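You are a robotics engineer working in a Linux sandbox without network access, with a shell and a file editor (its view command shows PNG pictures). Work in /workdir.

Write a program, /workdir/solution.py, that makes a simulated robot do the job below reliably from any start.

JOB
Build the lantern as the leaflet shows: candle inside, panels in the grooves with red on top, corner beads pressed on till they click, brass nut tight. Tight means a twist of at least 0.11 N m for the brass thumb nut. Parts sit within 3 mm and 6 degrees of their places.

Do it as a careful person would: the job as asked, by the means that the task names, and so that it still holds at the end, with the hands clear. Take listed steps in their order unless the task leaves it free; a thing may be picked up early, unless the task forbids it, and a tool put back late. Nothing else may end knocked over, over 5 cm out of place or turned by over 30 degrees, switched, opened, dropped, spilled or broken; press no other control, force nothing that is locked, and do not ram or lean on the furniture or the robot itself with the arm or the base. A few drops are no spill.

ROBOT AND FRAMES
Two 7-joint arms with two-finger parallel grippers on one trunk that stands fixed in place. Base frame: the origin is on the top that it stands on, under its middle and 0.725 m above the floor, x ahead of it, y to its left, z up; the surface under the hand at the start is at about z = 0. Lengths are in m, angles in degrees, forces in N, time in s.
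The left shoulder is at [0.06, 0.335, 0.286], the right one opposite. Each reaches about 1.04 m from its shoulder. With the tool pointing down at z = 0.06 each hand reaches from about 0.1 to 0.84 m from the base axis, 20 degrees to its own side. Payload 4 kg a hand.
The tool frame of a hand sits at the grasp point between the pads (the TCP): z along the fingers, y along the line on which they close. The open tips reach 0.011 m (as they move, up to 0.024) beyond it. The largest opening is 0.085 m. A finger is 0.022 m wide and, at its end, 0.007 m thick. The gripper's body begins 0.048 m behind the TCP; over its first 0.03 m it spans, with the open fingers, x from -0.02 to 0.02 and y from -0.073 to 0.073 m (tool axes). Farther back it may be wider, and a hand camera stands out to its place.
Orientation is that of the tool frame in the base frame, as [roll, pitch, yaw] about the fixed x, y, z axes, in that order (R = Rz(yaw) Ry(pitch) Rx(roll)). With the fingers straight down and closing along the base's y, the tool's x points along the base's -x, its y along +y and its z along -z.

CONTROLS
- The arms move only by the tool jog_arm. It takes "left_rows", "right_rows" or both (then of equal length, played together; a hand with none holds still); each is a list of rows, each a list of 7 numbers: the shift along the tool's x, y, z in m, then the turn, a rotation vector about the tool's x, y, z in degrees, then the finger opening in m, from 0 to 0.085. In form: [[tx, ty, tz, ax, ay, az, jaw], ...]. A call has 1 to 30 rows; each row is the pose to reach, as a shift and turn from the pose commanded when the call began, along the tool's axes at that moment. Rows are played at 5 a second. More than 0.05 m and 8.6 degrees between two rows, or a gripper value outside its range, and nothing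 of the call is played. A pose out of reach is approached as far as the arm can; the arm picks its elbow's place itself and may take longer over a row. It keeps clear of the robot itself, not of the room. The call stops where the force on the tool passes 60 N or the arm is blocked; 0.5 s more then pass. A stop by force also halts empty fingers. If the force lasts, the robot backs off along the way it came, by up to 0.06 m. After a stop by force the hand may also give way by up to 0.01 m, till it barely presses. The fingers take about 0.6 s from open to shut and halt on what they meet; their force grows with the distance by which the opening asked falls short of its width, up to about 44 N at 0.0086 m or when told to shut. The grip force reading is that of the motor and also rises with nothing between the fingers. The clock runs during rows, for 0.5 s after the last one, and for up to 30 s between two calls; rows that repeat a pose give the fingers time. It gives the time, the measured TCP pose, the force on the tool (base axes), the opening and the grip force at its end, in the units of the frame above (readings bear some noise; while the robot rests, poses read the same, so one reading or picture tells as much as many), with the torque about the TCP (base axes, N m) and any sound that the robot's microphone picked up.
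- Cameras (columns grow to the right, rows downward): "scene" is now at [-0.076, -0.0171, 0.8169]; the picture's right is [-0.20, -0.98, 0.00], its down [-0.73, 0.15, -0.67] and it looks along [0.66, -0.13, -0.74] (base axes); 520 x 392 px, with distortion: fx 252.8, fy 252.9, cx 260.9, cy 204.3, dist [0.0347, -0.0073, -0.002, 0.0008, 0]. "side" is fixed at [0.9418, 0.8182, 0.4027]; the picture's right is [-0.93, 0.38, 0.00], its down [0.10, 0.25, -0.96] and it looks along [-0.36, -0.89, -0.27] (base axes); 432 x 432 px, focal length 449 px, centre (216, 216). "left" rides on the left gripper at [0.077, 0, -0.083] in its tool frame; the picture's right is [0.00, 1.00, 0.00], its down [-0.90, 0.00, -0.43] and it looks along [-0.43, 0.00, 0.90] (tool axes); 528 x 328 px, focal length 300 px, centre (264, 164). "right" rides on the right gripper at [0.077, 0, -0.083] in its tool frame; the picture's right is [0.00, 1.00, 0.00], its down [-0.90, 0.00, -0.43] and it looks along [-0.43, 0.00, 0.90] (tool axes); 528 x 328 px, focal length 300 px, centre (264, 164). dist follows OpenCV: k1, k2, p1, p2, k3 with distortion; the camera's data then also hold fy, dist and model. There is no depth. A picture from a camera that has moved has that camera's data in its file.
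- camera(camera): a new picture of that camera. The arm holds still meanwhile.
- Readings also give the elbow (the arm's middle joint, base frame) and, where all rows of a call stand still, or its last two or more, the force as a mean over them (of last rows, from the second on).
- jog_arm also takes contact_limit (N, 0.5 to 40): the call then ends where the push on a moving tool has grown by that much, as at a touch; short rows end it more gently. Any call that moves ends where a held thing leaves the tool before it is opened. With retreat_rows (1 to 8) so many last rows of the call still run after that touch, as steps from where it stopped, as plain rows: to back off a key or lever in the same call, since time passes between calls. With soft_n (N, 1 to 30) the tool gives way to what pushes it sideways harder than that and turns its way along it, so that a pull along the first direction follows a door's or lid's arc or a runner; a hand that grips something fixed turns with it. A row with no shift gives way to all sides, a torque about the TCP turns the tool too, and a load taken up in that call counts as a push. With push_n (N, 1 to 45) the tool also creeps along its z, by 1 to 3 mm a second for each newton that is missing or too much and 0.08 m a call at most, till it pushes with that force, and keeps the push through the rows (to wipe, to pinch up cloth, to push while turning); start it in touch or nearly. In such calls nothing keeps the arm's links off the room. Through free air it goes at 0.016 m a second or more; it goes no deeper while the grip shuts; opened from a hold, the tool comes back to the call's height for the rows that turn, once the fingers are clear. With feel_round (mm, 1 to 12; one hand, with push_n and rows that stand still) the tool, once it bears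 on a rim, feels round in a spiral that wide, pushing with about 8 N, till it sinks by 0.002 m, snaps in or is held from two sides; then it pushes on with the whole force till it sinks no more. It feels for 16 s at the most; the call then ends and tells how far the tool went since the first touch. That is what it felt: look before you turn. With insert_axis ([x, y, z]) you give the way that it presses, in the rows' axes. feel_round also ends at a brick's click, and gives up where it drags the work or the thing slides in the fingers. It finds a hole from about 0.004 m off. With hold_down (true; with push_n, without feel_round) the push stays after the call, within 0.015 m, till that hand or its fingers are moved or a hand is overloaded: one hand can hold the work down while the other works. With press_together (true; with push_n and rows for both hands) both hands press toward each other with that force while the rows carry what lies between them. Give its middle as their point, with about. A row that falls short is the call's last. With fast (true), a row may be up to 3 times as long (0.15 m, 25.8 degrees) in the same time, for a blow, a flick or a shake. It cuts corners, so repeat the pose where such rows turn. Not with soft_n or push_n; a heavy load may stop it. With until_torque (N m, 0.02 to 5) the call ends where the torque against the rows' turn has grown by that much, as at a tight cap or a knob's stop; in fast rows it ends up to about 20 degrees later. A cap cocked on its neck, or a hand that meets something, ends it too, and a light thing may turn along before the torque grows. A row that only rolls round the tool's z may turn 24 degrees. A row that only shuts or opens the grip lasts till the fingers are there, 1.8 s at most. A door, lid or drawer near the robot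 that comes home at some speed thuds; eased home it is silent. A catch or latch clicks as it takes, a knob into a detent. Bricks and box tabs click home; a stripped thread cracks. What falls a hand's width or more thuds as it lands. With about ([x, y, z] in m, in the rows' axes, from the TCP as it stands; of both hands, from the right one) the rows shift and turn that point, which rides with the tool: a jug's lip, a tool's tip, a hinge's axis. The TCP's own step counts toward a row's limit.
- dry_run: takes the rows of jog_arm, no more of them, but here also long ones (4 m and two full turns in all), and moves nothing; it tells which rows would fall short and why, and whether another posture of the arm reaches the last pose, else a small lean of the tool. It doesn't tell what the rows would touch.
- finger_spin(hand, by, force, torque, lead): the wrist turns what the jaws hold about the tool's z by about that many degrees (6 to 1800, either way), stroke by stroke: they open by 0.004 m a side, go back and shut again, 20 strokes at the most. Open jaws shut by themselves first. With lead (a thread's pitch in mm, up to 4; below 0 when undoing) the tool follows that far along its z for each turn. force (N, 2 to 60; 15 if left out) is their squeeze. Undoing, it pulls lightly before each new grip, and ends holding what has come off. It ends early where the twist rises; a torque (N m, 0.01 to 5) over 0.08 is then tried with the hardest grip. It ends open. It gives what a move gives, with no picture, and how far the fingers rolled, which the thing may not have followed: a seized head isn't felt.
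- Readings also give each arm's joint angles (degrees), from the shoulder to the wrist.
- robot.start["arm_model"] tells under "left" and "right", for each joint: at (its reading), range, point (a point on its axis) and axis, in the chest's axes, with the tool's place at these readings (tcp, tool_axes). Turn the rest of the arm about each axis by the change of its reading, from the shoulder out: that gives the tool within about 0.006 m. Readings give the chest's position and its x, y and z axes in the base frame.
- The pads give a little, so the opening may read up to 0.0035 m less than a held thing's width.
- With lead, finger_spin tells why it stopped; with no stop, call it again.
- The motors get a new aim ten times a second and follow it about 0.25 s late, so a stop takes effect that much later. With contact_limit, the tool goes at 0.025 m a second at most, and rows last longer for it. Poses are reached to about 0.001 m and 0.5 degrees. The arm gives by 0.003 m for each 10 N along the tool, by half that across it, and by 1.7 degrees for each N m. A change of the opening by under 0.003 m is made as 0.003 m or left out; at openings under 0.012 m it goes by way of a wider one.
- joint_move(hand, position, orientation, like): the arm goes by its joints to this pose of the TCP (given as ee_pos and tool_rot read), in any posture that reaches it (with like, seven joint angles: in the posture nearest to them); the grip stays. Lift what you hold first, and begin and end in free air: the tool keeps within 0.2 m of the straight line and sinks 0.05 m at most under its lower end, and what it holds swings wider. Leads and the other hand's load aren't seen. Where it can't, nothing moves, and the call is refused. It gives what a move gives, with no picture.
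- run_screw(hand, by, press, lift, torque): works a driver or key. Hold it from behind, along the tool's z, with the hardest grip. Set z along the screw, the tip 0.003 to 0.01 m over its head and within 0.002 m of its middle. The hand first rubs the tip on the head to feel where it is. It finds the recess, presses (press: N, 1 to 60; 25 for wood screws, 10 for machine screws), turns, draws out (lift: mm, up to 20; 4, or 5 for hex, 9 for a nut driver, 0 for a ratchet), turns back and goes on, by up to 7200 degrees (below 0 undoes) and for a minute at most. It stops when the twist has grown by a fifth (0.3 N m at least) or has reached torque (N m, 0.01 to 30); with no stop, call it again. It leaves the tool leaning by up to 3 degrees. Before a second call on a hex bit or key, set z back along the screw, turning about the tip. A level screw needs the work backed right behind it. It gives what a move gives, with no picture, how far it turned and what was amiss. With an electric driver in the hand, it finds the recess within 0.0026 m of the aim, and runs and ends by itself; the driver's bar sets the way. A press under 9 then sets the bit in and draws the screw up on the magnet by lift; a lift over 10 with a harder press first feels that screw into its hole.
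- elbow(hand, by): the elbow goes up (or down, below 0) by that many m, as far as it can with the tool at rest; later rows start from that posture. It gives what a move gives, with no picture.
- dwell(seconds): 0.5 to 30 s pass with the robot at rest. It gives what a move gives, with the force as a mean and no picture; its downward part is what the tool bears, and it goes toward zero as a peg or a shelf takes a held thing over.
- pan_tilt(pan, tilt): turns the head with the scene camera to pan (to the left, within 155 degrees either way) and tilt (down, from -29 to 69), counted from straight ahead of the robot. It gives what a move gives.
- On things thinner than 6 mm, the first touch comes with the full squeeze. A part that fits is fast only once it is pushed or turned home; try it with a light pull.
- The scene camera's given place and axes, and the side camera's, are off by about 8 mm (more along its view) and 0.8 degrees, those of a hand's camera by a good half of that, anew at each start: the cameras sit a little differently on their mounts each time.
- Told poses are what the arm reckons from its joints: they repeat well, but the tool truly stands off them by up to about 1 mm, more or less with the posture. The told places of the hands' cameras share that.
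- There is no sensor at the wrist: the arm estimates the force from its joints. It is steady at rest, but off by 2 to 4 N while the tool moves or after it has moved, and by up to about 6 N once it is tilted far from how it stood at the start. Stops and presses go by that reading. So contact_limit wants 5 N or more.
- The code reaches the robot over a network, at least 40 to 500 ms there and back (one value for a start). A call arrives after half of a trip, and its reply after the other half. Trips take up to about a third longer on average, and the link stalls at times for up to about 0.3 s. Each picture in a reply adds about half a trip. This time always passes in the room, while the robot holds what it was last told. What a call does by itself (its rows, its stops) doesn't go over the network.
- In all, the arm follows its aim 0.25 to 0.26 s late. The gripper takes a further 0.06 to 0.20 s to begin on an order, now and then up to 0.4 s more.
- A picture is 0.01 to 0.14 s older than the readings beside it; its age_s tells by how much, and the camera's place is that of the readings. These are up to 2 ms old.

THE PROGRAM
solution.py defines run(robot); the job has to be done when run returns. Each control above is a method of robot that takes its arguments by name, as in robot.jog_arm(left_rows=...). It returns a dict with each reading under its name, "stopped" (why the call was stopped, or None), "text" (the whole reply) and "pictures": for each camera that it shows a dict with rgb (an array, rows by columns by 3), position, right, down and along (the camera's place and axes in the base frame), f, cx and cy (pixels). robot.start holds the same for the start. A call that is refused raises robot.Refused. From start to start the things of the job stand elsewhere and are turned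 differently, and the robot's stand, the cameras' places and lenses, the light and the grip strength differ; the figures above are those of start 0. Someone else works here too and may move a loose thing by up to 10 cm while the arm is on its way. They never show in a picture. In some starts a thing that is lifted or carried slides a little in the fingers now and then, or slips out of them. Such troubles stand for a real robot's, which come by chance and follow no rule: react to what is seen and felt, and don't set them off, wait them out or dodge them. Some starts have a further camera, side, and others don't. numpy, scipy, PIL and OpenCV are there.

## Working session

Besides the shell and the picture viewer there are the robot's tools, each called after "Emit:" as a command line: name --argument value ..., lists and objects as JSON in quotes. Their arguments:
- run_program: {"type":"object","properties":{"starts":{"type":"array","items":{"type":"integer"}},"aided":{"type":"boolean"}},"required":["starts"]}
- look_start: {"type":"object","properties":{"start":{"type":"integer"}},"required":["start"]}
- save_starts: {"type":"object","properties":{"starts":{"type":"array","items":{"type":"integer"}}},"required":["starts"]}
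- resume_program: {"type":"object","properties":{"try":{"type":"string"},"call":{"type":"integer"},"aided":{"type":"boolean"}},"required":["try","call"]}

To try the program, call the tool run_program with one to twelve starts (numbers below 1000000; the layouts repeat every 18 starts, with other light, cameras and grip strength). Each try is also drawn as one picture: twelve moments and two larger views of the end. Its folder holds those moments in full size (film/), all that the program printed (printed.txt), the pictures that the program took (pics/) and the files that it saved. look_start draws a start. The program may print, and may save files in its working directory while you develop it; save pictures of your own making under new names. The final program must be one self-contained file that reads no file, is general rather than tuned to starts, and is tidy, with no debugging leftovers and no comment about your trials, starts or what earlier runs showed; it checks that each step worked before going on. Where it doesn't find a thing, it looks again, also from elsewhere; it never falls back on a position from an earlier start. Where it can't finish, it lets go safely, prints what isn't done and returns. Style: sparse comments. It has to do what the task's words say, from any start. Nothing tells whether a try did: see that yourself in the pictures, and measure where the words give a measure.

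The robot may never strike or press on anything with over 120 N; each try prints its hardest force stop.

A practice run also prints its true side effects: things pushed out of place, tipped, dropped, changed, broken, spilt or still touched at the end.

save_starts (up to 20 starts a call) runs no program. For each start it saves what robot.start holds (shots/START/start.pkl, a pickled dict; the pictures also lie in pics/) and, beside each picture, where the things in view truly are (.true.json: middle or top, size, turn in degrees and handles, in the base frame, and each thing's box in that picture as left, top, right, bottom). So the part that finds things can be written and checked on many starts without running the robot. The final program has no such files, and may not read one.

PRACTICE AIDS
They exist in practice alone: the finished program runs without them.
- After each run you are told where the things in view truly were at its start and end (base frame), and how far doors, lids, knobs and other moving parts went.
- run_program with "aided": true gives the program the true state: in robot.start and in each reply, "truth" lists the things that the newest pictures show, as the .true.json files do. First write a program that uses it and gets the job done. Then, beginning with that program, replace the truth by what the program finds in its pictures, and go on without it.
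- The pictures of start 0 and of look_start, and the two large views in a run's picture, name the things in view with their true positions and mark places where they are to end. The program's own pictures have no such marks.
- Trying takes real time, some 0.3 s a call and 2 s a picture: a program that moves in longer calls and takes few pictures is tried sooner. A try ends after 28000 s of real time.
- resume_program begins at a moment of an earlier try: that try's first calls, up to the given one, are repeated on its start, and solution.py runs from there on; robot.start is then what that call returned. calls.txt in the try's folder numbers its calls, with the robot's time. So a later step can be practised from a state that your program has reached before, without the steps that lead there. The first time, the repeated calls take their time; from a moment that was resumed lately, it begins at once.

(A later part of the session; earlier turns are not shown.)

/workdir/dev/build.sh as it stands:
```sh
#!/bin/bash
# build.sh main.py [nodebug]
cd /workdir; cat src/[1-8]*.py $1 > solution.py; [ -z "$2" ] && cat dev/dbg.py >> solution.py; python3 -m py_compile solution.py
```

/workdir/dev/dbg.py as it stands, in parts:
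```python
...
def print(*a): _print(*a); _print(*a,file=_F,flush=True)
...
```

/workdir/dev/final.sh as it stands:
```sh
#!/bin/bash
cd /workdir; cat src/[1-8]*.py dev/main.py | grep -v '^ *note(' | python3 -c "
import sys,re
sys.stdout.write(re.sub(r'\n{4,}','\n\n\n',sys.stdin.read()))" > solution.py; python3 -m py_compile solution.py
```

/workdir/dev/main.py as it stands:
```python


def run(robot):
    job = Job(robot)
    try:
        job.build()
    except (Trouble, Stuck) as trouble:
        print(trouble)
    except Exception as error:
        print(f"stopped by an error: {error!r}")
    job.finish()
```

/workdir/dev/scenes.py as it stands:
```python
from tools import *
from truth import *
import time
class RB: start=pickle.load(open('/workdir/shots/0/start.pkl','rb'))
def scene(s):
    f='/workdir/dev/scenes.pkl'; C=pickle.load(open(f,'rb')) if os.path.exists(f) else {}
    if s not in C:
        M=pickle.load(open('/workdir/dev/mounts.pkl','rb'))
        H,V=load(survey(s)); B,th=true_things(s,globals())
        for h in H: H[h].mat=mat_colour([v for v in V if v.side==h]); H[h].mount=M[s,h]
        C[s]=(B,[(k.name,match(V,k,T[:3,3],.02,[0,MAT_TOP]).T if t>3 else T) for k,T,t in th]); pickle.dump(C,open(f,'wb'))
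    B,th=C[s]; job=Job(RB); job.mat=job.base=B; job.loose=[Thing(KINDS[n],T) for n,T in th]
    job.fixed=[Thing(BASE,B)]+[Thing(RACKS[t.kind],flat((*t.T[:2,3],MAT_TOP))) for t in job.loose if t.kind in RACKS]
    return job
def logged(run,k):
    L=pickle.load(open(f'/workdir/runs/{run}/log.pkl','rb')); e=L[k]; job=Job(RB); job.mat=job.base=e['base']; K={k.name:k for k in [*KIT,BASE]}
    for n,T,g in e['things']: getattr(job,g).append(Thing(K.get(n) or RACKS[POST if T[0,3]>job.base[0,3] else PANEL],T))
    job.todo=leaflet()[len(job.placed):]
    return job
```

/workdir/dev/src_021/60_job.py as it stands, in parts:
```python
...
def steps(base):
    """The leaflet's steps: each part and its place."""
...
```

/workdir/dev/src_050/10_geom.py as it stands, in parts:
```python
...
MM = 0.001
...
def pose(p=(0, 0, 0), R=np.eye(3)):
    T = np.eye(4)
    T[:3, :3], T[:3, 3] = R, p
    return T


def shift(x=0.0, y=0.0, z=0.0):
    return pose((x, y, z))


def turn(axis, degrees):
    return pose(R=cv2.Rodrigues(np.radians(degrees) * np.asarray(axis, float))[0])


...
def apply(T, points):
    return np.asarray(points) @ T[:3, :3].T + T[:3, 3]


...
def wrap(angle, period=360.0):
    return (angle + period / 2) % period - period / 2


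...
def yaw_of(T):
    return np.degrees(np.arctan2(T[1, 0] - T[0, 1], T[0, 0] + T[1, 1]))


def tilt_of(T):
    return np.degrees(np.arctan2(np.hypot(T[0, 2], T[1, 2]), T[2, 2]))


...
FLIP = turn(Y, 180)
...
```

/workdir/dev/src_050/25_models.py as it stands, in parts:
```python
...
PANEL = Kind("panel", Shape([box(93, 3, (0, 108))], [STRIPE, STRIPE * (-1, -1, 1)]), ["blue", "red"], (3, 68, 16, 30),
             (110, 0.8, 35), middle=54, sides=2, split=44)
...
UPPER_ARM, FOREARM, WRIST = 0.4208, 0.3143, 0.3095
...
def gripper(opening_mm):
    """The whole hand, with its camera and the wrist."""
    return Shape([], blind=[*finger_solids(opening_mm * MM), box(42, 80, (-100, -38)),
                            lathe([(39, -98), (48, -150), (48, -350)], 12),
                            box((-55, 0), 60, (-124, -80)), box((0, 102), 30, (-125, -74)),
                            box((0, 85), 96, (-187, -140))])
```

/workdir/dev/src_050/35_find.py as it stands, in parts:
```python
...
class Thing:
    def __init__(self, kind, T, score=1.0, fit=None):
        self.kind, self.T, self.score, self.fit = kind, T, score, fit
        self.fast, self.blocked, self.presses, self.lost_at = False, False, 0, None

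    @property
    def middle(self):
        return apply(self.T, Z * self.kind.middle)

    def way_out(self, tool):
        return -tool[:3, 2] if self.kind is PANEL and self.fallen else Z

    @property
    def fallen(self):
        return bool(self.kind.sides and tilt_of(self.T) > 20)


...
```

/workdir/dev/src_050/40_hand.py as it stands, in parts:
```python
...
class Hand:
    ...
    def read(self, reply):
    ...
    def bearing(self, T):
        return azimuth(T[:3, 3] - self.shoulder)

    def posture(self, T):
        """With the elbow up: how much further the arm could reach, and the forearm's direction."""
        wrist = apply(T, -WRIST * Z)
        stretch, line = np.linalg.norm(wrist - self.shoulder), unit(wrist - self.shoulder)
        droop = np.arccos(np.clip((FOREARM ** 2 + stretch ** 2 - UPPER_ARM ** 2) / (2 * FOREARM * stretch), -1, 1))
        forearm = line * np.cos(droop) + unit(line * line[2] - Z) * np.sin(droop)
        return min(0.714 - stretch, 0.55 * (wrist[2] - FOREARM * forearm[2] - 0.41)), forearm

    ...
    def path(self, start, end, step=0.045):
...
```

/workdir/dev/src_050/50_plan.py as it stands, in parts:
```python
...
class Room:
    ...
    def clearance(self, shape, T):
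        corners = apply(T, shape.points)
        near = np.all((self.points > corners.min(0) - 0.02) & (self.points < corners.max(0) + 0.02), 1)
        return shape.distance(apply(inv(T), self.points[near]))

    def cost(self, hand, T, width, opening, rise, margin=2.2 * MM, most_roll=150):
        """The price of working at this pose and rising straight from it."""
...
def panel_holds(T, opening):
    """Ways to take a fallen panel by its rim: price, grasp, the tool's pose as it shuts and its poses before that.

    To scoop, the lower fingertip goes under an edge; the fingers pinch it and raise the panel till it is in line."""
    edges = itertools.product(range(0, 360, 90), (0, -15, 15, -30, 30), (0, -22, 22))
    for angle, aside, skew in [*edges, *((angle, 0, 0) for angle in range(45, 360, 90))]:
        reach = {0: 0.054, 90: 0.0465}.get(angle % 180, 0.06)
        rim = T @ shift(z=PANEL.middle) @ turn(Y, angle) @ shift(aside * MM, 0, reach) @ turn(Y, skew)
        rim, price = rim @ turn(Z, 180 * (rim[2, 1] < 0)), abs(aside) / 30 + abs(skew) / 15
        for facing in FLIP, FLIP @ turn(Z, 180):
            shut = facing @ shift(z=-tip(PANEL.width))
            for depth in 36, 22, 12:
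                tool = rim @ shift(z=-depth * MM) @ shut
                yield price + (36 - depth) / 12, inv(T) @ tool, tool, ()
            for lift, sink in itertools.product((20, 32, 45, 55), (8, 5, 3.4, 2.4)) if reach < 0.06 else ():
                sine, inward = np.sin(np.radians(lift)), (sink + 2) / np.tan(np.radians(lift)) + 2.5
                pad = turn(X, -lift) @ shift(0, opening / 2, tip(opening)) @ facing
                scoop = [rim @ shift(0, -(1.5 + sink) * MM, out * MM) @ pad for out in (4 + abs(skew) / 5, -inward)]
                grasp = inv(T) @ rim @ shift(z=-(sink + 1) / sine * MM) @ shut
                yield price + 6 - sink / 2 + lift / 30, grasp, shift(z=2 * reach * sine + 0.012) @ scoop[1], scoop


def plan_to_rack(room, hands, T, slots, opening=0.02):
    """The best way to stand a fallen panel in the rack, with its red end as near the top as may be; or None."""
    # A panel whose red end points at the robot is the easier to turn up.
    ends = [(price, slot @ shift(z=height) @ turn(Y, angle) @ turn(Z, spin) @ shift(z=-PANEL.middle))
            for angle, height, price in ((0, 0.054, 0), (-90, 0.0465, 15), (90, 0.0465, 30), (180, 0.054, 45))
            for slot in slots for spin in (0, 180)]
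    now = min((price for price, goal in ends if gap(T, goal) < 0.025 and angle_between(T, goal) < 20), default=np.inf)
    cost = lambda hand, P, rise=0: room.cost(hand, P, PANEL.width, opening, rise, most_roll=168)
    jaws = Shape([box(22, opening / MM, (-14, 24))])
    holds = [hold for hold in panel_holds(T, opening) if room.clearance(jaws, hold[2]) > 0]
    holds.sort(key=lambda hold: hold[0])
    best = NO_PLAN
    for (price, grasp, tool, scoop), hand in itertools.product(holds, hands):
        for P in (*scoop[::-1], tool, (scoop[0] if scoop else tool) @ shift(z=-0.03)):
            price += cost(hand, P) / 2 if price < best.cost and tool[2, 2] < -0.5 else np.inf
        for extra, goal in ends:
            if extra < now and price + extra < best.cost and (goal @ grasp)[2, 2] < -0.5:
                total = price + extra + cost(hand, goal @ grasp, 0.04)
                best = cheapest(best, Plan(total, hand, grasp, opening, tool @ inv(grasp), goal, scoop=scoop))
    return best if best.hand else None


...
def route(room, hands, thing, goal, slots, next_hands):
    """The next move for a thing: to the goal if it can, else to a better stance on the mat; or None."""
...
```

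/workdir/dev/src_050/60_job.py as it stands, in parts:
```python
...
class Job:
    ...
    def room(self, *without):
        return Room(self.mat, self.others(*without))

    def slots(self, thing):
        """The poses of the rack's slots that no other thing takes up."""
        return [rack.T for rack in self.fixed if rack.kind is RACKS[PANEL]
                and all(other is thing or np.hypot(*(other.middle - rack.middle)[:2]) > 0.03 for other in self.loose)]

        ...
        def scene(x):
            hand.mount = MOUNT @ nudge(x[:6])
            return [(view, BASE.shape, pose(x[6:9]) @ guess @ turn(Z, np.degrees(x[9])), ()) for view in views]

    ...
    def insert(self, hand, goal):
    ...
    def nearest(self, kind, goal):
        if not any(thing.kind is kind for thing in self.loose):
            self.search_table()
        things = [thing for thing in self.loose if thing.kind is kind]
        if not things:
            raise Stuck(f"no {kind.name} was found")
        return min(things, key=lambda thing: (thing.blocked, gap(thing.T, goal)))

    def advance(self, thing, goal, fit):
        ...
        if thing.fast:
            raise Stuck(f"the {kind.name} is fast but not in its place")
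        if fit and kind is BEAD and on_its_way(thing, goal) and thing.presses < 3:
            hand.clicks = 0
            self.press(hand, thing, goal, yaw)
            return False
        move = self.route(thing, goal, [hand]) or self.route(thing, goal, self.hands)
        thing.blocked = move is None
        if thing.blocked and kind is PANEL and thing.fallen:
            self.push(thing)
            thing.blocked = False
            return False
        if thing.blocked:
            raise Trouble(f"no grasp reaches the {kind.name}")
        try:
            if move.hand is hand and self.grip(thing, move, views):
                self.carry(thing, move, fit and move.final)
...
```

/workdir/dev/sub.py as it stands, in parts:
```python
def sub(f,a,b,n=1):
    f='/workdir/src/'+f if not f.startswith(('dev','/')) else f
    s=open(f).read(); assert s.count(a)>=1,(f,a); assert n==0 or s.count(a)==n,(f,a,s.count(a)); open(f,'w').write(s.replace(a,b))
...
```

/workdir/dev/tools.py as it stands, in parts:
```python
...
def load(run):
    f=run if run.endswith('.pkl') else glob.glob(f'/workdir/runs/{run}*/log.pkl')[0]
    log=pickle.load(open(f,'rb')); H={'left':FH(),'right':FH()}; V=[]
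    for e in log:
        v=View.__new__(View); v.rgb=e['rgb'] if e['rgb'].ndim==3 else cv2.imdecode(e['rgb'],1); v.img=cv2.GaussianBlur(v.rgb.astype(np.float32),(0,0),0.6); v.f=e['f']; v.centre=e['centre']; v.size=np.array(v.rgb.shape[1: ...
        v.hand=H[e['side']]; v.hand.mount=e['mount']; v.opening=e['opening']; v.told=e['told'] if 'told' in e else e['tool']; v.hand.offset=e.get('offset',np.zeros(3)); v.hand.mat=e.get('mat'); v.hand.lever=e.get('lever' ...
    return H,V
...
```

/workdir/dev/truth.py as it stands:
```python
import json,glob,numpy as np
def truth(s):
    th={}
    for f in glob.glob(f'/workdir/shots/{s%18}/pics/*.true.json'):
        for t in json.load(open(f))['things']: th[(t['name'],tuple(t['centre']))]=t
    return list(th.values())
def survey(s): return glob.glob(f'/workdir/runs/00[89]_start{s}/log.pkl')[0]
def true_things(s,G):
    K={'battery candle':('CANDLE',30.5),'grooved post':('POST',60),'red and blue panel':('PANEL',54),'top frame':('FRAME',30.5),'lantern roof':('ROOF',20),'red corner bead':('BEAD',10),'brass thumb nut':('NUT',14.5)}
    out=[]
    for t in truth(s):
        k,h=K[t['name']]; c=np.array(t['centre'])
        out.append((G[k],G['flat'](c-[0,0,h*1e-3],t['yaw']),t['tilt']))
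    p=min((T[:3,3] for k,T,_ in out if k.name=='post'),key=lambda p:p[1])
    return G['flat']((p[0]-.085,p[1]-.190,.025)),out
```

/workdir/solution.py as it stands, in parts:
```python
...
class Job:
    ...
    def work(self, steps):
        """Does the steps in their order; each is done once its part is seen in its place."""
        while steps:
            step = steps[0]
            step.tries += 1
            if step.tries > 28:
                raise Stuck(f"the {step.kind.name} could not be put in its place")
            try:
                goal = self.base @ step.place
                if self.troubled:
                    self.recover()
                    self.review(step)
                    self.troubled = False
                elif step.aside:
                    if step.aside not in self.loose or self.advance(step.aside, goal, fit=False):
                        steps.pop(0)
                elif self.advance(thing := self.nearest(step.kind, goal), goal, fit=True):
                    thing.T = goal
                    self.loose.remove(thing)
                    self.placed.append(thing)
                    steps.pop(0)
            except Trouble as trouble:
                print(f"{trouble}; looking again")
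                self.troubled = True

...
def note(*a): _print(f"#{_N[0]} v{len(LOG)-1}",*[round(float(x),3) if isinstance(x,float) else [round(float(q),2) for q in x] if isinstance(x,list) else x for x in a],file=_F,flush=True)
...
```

View /workdir/v/a.png

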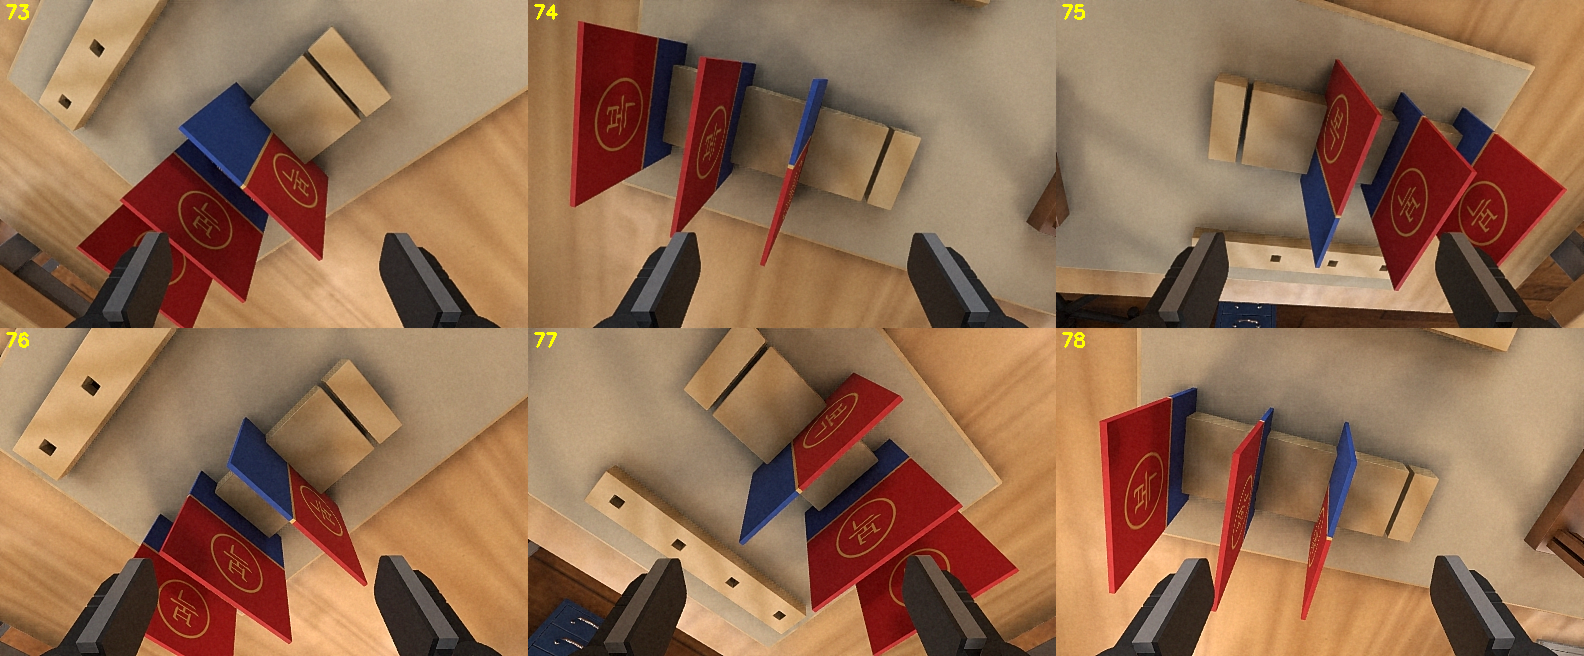

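```bash
cd /workdir/dev; cat > p9.py <<'E'
from scenes import *
job=logged('051_start133',75); t=[t for t in job.loose if t.fallen][0]; print(t.T.round(3)); room=job.room(t); slots=job.slots(t); print([s[:3,3] for s in slots])
def why(hand,T,rise=0,opening=.02):
    for P in (T,shift(z=rise)@T):
        spare,forearm=hand.posture(P); w=apply(P,-WRIST*Z)
        if spare<0: return 'far'
        if np.linalg.norm(w-hand.shoulder)<.27: return 'near%.2f'%np.linalg.norm(w-hand.shoulder)
        if np.hypot(*(w-hand.shoulder*(1,-1,1))[:2])<.17: return 'other'
        x,y,z=forearm@P[:3,:3]; bend,roll=np.degrees([np.arccos(z),np.arctan2(y,x)]); up=wrap(yaw_of(P@FLIP)-hand.bearing(P)+180)
        if not 25<bend<108: return 'bend%.0f'%bend
        if max(abs(roll),abs(up))>168 or abs(roll-up)>110: return 'roll%.0f/%.0f'%(roll,up)
    c=room.clearance(gripper(20),T)
    if c<2.2*MM: return 'clear%.0f'%(c*1e3)
    return 'ok%.1f'%room.cost(hand,T,.003,opening,rise,most_roll=168)
ends=[s@shift(z=.054)@turn(Z,sp)@shift(z=-.054) for s in slots for sp in (0,180)]
for price,grasp,tool,scoop in panel_holds(t.T,.02):
    if scoop or tool[2,2]>-.5 or (ends[0]@grasp)[2,2]>-.5: continue
    print('%.1f'%price,'tilt %.0f'%tilt_of(tool@FLIP),(tool[:3,3]*1e3).round(),'cam',tool[:3,0].round(1),[(h.side[0],why(h,tool),why(h,tool@shift(z=-.03)),[why(h,e@grasp,.04) for e in ends]) for h in job.hands])
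E
python3 p9.py
```

```text
[[ 0.    0.   -1.    0.55]
 [-0.04 -1.   -0.    0.27]
 [-1.    0.04 -0.    0.06]
 [ 0.    0.    0.    1.  ]]
[array([0.5 , 0.21, 0.01]), array([0.5 , 0.27, 0.01])]
0.0 tilt 45 [458. 274.  89.] cam [0.7 0.  0.7] [('l', 'near0.19', 'near0.17', ['near0.22', 'bend116', 'near0.20', 'bend114']), ('r', 'ok1.4', 'other', ['ok0.7', 'far', 'ok0.8', 'far'])]
1.2 tilt 45 [449. 274.  99.] cam [0.7 0.  0.7] [('l', 'near0.18', 'near0.17', ['near0.21', 'far', 'near0.19', 'bend118']), ('r', 'ok1.0', 'other', ['ok0.7', 'far', 'ok0.8', 'far'])]
2.0 tilt 45 [441. 275. 106.] cam [0.7 0.  0.7] [('l', 'near0.17', 'near0.16', ['near0.21', 'far', 'near0.18', 'far']), ('r', 'ok1.0', 'other', ['ok0.7', 'far', 'ok0.8', 'far'])]
0.0 tilt 45 [458. 274.  89.] cam [-0.7 -0.  -0.7] [('l', 'near0.19', 'near0.17', ['near0.22', 'bend116', 'near0.20', 'bend114']), ('r', 'ok1.2', 'other', ['ok1.1', 'far', 'ok1.0', 'far'])]
1.2 tilt 45 [449. 274.  99.] cam [-0.7 -0.  -0.7] [('l', 'near0.18', 'near0.17', ['near0.21', 'far', 'near0.19', 'bend118']), ('r', 'ok0.8', 'other', ['ok1.1', 'far', 'ok1.0', 'far'])]
2.0 tilt 45 [441. 275. 106.] cam [-0.7 -0.  -0.7] [('l', 'near0.17', 'near0.16', ['near0.21', 'far', 'near0.18', 'far']), ('r', 'ok0.8', 'other', ['ok1.1', 'far', 'ok1.0', 'far'])]
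```

```bash
cd /workdir; python3 - <<'E'
import sys; sys.path.insert(0,'dev')
from sub import sub
f='35_find.py'
sub(f,'''    def way_out(self, tool):
        return -tool[:3, 2] if self.kind is PANEL and self.fallen else Z

    @property
    def fallen(self):
        return bool(self.kind.sides and tilt_of(self.T) > 20)
''','''    @property
    def fallen(self):
        return bool(self.kind.sides and tilt_of(self.T) > 20)

    def way_out(self, tool):
        """The direction in which the open hand leaves it: up, but backwards from a panel that is not on edge."""
        return -tool[:3, 2] if self.kind is PANEL and abs(self.T[2, 1]) > 0.15 else Z
''')
f='50_plan.py'
sub(f,'''    for angle, aside, skew in [*edges, *((angle, 0, 0) for angle in range(45, 360, 90))]:
''','''    corners = itertools.product(range(45, 360, 90), [0], (0, -7, 7, -13, 13))
    for angle, aside, skew in [*edges, *corners]:
''')
sub(f,'''    # A panel whose red end points at the robot is the easier to turn up.
    ends = [(price, slot @ shift(z=height) @ turn(Y, angle) @ turn(Z, spin) @ shift(z=-PANEL.middle))
            for angle, height, price in ((0, 0.054, 0), (-90, 0.0465, 15), (90, 0.0465, 30), (180, 0.054, 45))
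            for slot in slots for spin in (0, 180)]
''','''    # A panel is the easiest to turn up when its red end points at the robot and it stands near the middle.
    ends = [(price + 3 * rank * (angle != 0),
             slot @ shift(z=height) @ turn(Y, angle) @ turn(Z, spin) @ shift(z=-PANEL.middle))
            for angle, height, price in ((0, 0.054, 0), (-90, 0.0465, 15), (90, 0.0465, 30), (180, 0.054, 45))
            for rank, slot in enumerate(sorted(slots, key=lambda slot: abs(slot[1, 3]))) for spin in (0, 180)]
''')
sub(f,'''        for P in (*scoop[::-1], tool, (scoop[0] if scoop else tool) @ shift(z=-0.03)):
''','''        first = scoop[0] if scoop else tool
        for P in (*scoop[::-1], tool, pose(0.03 * Thing(PANEL, T).way_out(first)) @ first):
''')
f='60_job.py'
sub(f,'if thing.blocked and kind is PANEL and thing.fallen:','if thing.blocked and kind is PANEL and abs(thing.T[2, 1]) > 0.8:')
E
cd dev; cat > p10.py <<'E'
from scenes import *
def desc(p):
    return f"{p.hand.side[0]}{p.cost:.0f}:{tilt_of(p.start@p.grasp@FLIP):.0f}>{tilt_of(p.goal@p.grasp@FLIP):.0f}"
seen=set()
for s in range(18):
  job=scene(s); key=tuple(job.base[:2,3].round(2))
  if key in seen: continue
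  seen.add(key); print('layout',s,key)
  for n in (0,1,3):
    job=scene(s); steps=job.todo
    for st in steps[:5+n]:
        t=job.nearest(st.kind,job.base@st.place); job.loose.remove(t); t.T=job.base@st.place; job.placed.append(t)
    G=job.base@steps[5+n].place; t=job.nearest(PANEL,G); slots=sorted(job.slots(t),key=lambda s:s[1,3]); o=[]
    for slot in [slots[0],slots[-1]][:len(slots)]:
      for angle,h in ((-90,.0465),(90,.0465),(180,.054)):
        t.T=slot@shift(z=h)@turn(Y,angle)@shift(z=-.054); q=f"{slot[1,3]:.2f}/{angle}"
        for i in range(6):
            p=job.route(t,G,job.hands)
            if not p: q+=' FAIL'; break
            if p.final: q+=' ok'; break
            q+=' '+desc(p); t.T=p.goal
        o.append(q)
    print('  ',n,' | '.join(o))
E
time python3 p10.py
```

```text
Traceback (most recent call last):
  File "/workdir/dev/p10.py", line 6, in <module>
    job=scene(s); key=tuple(job.base[:2,3].round(2))
  File "/workdir/dev/scenes.py", line 9, in scene
    H,V=load(survey(s)); B,th=true_things(s,globals())
             ~~~~~~^^^
  File "/workdir/dev/truth.py", line 7, in survey
    def survey(s): return glob.glob(f'/workdir/runs/00[89]_start{s}/log.pkl')[0]
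                          ~~~~~~~~~~~~~~~~~~~~~~~~~~~~~~~~~~~~~~~~~~~~~~~~~~~^^^
IndexError: list index out of range

real	0m0.593s
user	0m0.458s
sys	0m0.096s
```

```bash
cd /workdir/dev; ls -d ../runs/00[89]_* | xargs -n1 basename | tr '\n' ' '; sed -i 's/^for s in range(18):/for s in sorted(int(f.split("start")[1]) for f in glob.glob("..\/runs\/00[89]_*")):/' p10.py; time python3 p10.py
```

```text
008_start18 008_start19 008_start20 008_start21 008_start22 008_start23 008_start24 008_start25 008_start26 009_start27 009_start28 009_start29 009_start30 009_start31 009_start32 009_start33 009_start34 009_start35 layout 18 (np.float64(0.55), np.float64(-0.04))
   0 0.16/-90 r2:45>45 ok | 0.16/90 r16:0>0 r2:45>45 ok | 0.16/180 r32:45>45 r16:0>0 r2:45>45 ok
   1 0.16/-90 r2:45>45 ok | 0.16/90 r16:0>0 r2:45>45 ok | 0.16/180 r32:45>45 r16:0>0 r2:45>45 ok | 0.22/-90 r2:45>45 ok | 0.22/90 l17:0>0 r2:45>45 ok | 0.22/180 r32:45>45 r16:0>0 r2:45>45 ok
   3 0.16/-90 r2:45>45 ok | 0.16/90 r16:0>0 r2:45>45 ok | 0.16/180 r32:45>45 r16:0>0 r2:45>45 ok | 0.33/-90 r2:45>45 ok | 0.33/90 l17:0>0 r2:45>45 ok | 0.33/180 r32:45>45 r16:0>0 r2:45>45 ok
layout 19 (np.float64(0.55), np.float64(0.01))
   0 0.21/-90 r2:45>45 ok | 0.21/90 l17:0>0 r2:45>45 ok | 0.21/180 r32:45>45 l17:0>0 r2:45>45 ok
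   1 0.21/-90 r2:45>45 ok | 0.21/90 l17:0>0 r2:45>45 ok | 0.21/180 r32:45>45 l17:0>0 r2:45>45 ok | 0.27/-90 r2:45>45 ok | 0.27/90 l17:0>0 r2:45>45 ok | 0.27/180 r32:45>45 l17:0>0 r2:45>45 ok
   3 0.21/-90 r2:45>45 ok | 0.21/90 l17:0>0 r2:45>45 ok | 0.21/180 r32:45>45 l17:0>0 r2:45>45 ok | 0.38/-90 l15:0>0 r2:45>45 ok | 0.38/90 l17:0>0 r2:45>45 ok | 0.38/180 l45:0>0 r32:45>45 l17:0>0 r2:45>45 ok
layout 20 (np.float64(0.55), np.float64(-0.08))
   0 0.11/-90 r2:45>45 ok | 0.11/90 r16:0>0 r2:45>45 ok | 0.11/180 r32:45>45 r16:0>0 r2:45>45 ok
   1 0.11/-90 r2:45>45 ok | 0.11/90 r16:0>0 r2:45>45 ok | 0.11/180 r32:45>45 r16:0>0 r2:45>45 ok | 0.17/-90 r2:45>45 ok | 0.17/90 r16:0>0 r2:45>45 ok | 0.17/180 r32:45>45 r16:0>0 r2:45>45 ok
   3 0.11/-90 r2:45>45 ok | 0.11/90 r16:0>0 r2:45>45 ok | 0.11/180 r32:45>45 r16:0>0 r2:45>45 ok | 0.28/-90 r2:45>45 ok | 0.28/90 l16:0>0 r2:45>45 ok | 0.28/180 r32:45>45 r16:0>0 r2:45>45 ok
layout 21 (np.float64(0.5), np.float64(0.01))
   0 0.21/-90 r2:45>45 ok | 0.21/90 r16:0>0 r2:45>45 ok | 0.21/180 r32:45>45 r16:0>0 r2:45>45 ok
   1 0.21/-90 r2:45>45 ok | 0.21/90 r16:0>0 r2:45>45 ok | 0.21/180 r32:45>45 r16:0>0 r2:45>45 ok | 0.27/-90 l15:0>0 r2:45>45 ok | 0.27/90 l17:0>0 r2:45>45 ok | 0.27/180 l45:0>0 r32:45>45 r16:0>0 r2:45>45 ok
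   3 0.21/-90 r2:45>45 ok | 0.21/90 r16:0>0 r2:45>45 ok | 0.21/180 r32:45>45 r16:0>0 r2:45>45 ok | 0.38/-90 l15:0>0 r2:45>45 ok | 0.38/90 l17:0>0 r2:45>45 ok | 0.38/180 l45:0>0 r32:45>45 r16:0>0 r2:45>45 ok
layout 27 (np.float64(0.5), np.float64(0.16))
   0 0.36/-90 FAIL | 0.36/90 FAIL | 0.36/180 FAIL
   1 0.36/-90 FAIL | 0.36/90 l20:0>0 l15:0>0 FAIL | 0.36/180 FAIL | 0.42/-90 l15:0>0 FAIL | 0.42/90 l17:0>0 FAIL | 0.42/180 l45:0>0 FAIL
   3 0.36/-90 FAIL | 0.36/90 l20:0>0 l15:0>0 FAIL | 0.36/180 FAIL | 0.53/-90 l15:0>0 FAIL | 0.53/90 l16:0>0 FAIL | 0.53/180 l45:0>0 FAIL
real	4m3.093s
user	3m57.751s
sys	0m0.698s
```

```bash
cd /workdir/dev; python3 - <<'E'
s=open('p9.py').read()
head=s[s.index('def why'):s.index('ends=[')]
open('p11.py','w').write('from scenes import *\n'+head+'''
job=scene(27); steps=job.todo
for st in steps[:6]:
    t=job.nearest(st.kind,job.base@st.place); job.loose.remove(t); t.T=job.base@st.place; job.placed.append(t)
G=job.base@steps[6].place; t=job.nearest(PANEL,G); slots=sorted(job.slots(t),key=lambda s:s[1,3]); room=job.room(t)
ends=[slots[0]@turn(Z,sp) for sp in (0,180)]
for angle in -90,90:
  t.T=slots[0]@shift(z=.0465)@turn(Y,angle)@shift(z=-.054); print(angle)
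  for price,grasp,tool,scoop in panel_holds(t.T,.02):
    if scoop or tool[2,2]>-.5 or (ends[0]@grasp)[2,2]>-.5 or tool[2,0]<0 or 1.15<price<1.2 or price>2.9 or (1<price<1.99): continue
    print('%.1f'%price,'tilt %.0f'%tilt_of(tool@FLIP),(tool[:3,3]*1e3).round(),[(h.side[0],why(h,tool,.03),[why(h,e@grasp,.04) for e in ends]) for h in job.hands])
''')
E
python3 p11.py; python3 -c "
import pickle
m=pickle.load(open('/workdir/shots/0/start.pkl','rb'))['arm_model']['left']
print([j['range'] for j in m['joints']] if 'joints' in m else m)"
```

```text
-90
0.0 tilt 45 [411. 364.  89.] [('l', 'near0.14', ['ok0.7', 'near0.14']), ('r', 'far', ['far', 'far'])]
2.0 tilt 45 [394. 364. 106.] [('l', 'near0.13', ['bend112', 'near0.13']), ('r', 'far', ['far', 'far'])]
0.5 tilt 52 [412. 364.  91.] [('l', 'far', ['ok0.3', 'near0.17']), ('r', 'far', ['far', 'far'])]
2.5 tilt 52 [393. 364. 105.] [('l', 'far', ['ok0.3', 'near0.16']), ('r', 'far', ['far', 'far'])]
0.5 tilt 38 [410. 364.  88.] [('l', 'near0.17', ['bend112', 'far']), ('r', 'far', ['far', 'far'])]
2.5 tilt 38 [395. 364. 107.] [('l', 'near0.16', ['bend118', 'far']), ('r', 'far', ['far', 'far'])]
0.9 tilt 58 [413. 364.  92.] [('l', 'far', ['ok0.2', 'near0.20']), ('r', 'far', ['far', 'far'])]
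2.0 tilt 58 [401. 364.  99.] [('l', 'far', ['ok0.2', 'near0.20']), ('r', 'far', ['far', 'far'])]
2.9 tilt 58 [392. 364. 104.] [('l', 'far', ['ok0.2', 'near0.20']), ('r', 'far', ['far', 'far'])]
0.9 tilt 32 [409. 364.  88.] [('l', 'near0.20', ['far', 'far']), ('r', 'far', ['far', 'far'])]
2.0 tilt 32 [402. 364. 100.] [('l', 'near0.20', ['far', 'far']), ('r', 'far', ['far', 'far'])]
2.9 tilt 32 [396. 364. 108.] [('l', 'near0.19', ['far', 'far']), ('r', 'far', ['far', 'far'])]
90
0.0 tilt 45 [479. 364.  89.] [('l', 'roll178/176', ['near0.14', 'ok0.7']), ('r', 'far', ['far', 'far'])]
2.0 tilt 45 [496. 364. 106.] [('l', 'roll178/176', ['near0.13', 'bend112']), ('r', 'far', ['far', 'far'])]
0.5 tilt 38 [480. 364.  88.] [('l', 'roll178/176', ['far', 'bend112']), ('r', 'far', ['far', 'far'])]
2.5 tilt 38 [495. 364. 107.] [('l', 'roll178/176', ['far', 'bend118']), ('r', 'far', ['far', 'far'])]
0.5 tilt 52 [478. 364.  91.] [('l', 'bend112', ['near0.17', 'ok0.3']), ('r', 'far', ['far', 'far'])]
2.5 tilt 52 [497. 364. 105.] [('l', 'bend117', ['near0.16', 'ok0.3']), ('r', 'far', ['far', 'far'])]
0.9 tilt 32 [481. 364.  88.] [('l', 'roll178/176', ['far', 'far']), ('r', 'far', ['far', 'far'])]
2.0 tilt 32 [488. 364. 100.] [('l', 'roll178/176', ['far', 'far']), ('r', 'far', ['far', 'far'])]
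2.9 tilt 32 [494. 364. 108.] [('l', 'roll178/176', ['far', 'far']), ('r', 'far', ['far', 'far'])]
0.9 tilt 58 [477. 364.  92.] [('l', 'far', ['near0.20', 'ok0.2']), ('r', 'far', ['far', 'far'])]
2.0 tilt 58 [489. 364.  99.] [('l', 'far', ['near0.20', 'ok0.2']), ('r', 'far', ['far', 'far'])]
2.9 tilt 58 [498. 364. 104.] [('l', 'far', ['near0.20', 'ok0.2']), ('r', 'far', ['far', 'far'])]
{'at': [0.67, 22.1, -39.53, 85.37, 14.18, 77.53, 138.81], 'range': [[-175.0, 175.0], [-126.0, 126.0], [-175.0, 175.0], [2.0, 145.0], [-175.0, 175.0], [-117.0, 117.0], [-175.0, 175.0]], 'point': [[0.06, 0.33, -0.1283], [0.0601, 0.3354, 0.0], [0.1393, 0.3408, 0.195], [0.2146, 0.335, 0.3914], [0.3641, 0.1961, 0.3482], [0.4418, 0.1279, 0.3255], [0.4419, 0.1276, 0.1581]], 'axis': [[0.0, 0.0, -1.0], [0.0116, 0.9999, 0.0], [0.3762, -0.0044, 0.9265], [0.5987, 0.7644, -0.2395], [0.7352, -0.643, -0.2145], [0.6583, 0.7528, -0.0002], [0.0009, -0.0011, -1.0]], 'slides': [False, False, False, False, False, False, False], 'tcp': [0.442, 0.1274, 0.016], 'tool_axes': [[-1.0, -0.0004, -0.0009], [-0.0004, 1.0, -0.0011], [0.0009, -0.0011, -1.0]]}
```

```bash
cd /workdir/dev; python3 resume.py 051_start133 72 "job.todo=job.todo[:2]"; cd ..; dev/build.sh dev/rmain.py; sed -i 's/step.tries > 28/step.tries > 8/' solution.py
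```

```text
view 72 is call 314 -> resume at call 313
```

Emit:
resume_program --try "051_start133" --call 313

```text
start 133: the program ran to its end; ended at 763 s after 94 calls; force stops 0; side effects: none; picture: runs/052_start133/film.png
truly, at the start (base frame, m): battery candle middle [0.585, 0.225, 0.04], turned 35.0 degrees; grooved post middle [0.635, 0.205, 0.083], turned 90.0 degrees; grooved post middle [0.635, 0.265, 0.083], turned 90.0 degrees; grooved post middle [0.635, 0.325, 0.083], turned 90.0 degrees; grooved post middle [0.635, 0.385, 0.083], turned 90.0 degrees; red and blue panel middle [0.495, 0.214, 0.063], turned 180.0 degrees; red and blue panel middle [0.495, 0.27, 0.063], turned 180.0 degrees; red and blue panel middle [0.495, 0.326, 0.063], turned 180.0 degrees; red and blue panel middle [0.495, 0.382, 0.063], turned 180.0 degrees; top frame middle [0.487, -0.185, 0.04], turned -173.0 degrees; lantern roof middle [0.486, -0.356, 0.029], turned 78.0 degrees; red corner bead middle [0.645, -0.069, 0.019], turned -117.0 degrees; red corner bead middle [0.709, -0.158, 0.01], turned -16.0 degrees; red corner bead middle [0.711, -0.383, 0.01], turned -57.0 degrees; red corner bead middle [0.634, -0.179, 0.019], turned 161.0 degrees; brass thumb nut middle [0.709, -0.207, 0.015], turned -157.0 degrees
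truly, at the end (base frame, m): battery candle middle [0.55, 0.015, 0.056], turned -10.0 degrees; grooved post middle [0.602, 0.067, 0.085], turned -180.0 degrees; grooved post middle [0.602, -0.037, 0.085], turned 179.0 degrees; grooved post middle [0.498, -0.037, 0.085], turned -179.0 degrees; grooved post middle [0.498, 0.067, 0.085], turned 90.0 degrees; red and blue panel middle [0.55, -0.037, 0.079], turned -180.0 degrees; red and blue panel middle [0.603, 0.016, 0.079], turned -90.0 degrees; red and blue panel middle [0.498, 0.016, 0.079], turned 90.0 degrees; red and blue panel middle [0.495, 0.381, 0.063], turned -180.0 degrees; top frame middle [0.487, -0.185, 0.04], turned -173.0 degrees; lantern roof middle [0.486, -0.356, 0.029], turned 78.0 degrees; red corner bead middle [0.645, -0.069, 0.019], turned -117.0 degrees; red corner bead middle [0.709, -0.158, 0.01], turned -16.0 degrees; red corner bead middle [0.711, -0.383, 0.01], turned -57.0 degrees; red corner bead middle [0.634, -0.179, 0.019], turned 161.0 degrees; brass thumb nut middle [0.709, -0.207, 0.015], turned -157.0 degrees
```

```bash
cd /workdir; dev/final.sh; cp solution.py dev/final_053.py; cp -r src dev/src_053; awk 'length>120' solution.py | wc -l; grep -c "note(\|open(\|pickle" solution.py; tail -12 solution.py
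```

```text
0
0
            print("not done:", ", ".join(step.kind.name for step in self.todo))


def run(robot):
    job = Job(robot)
    try:
        job.build()
    except (Trouble, Stuck) as trouble:
        print(trouble)
    except Exception as error:
        print(f"stopped by an error: {error!r}")
    job.finish()
```

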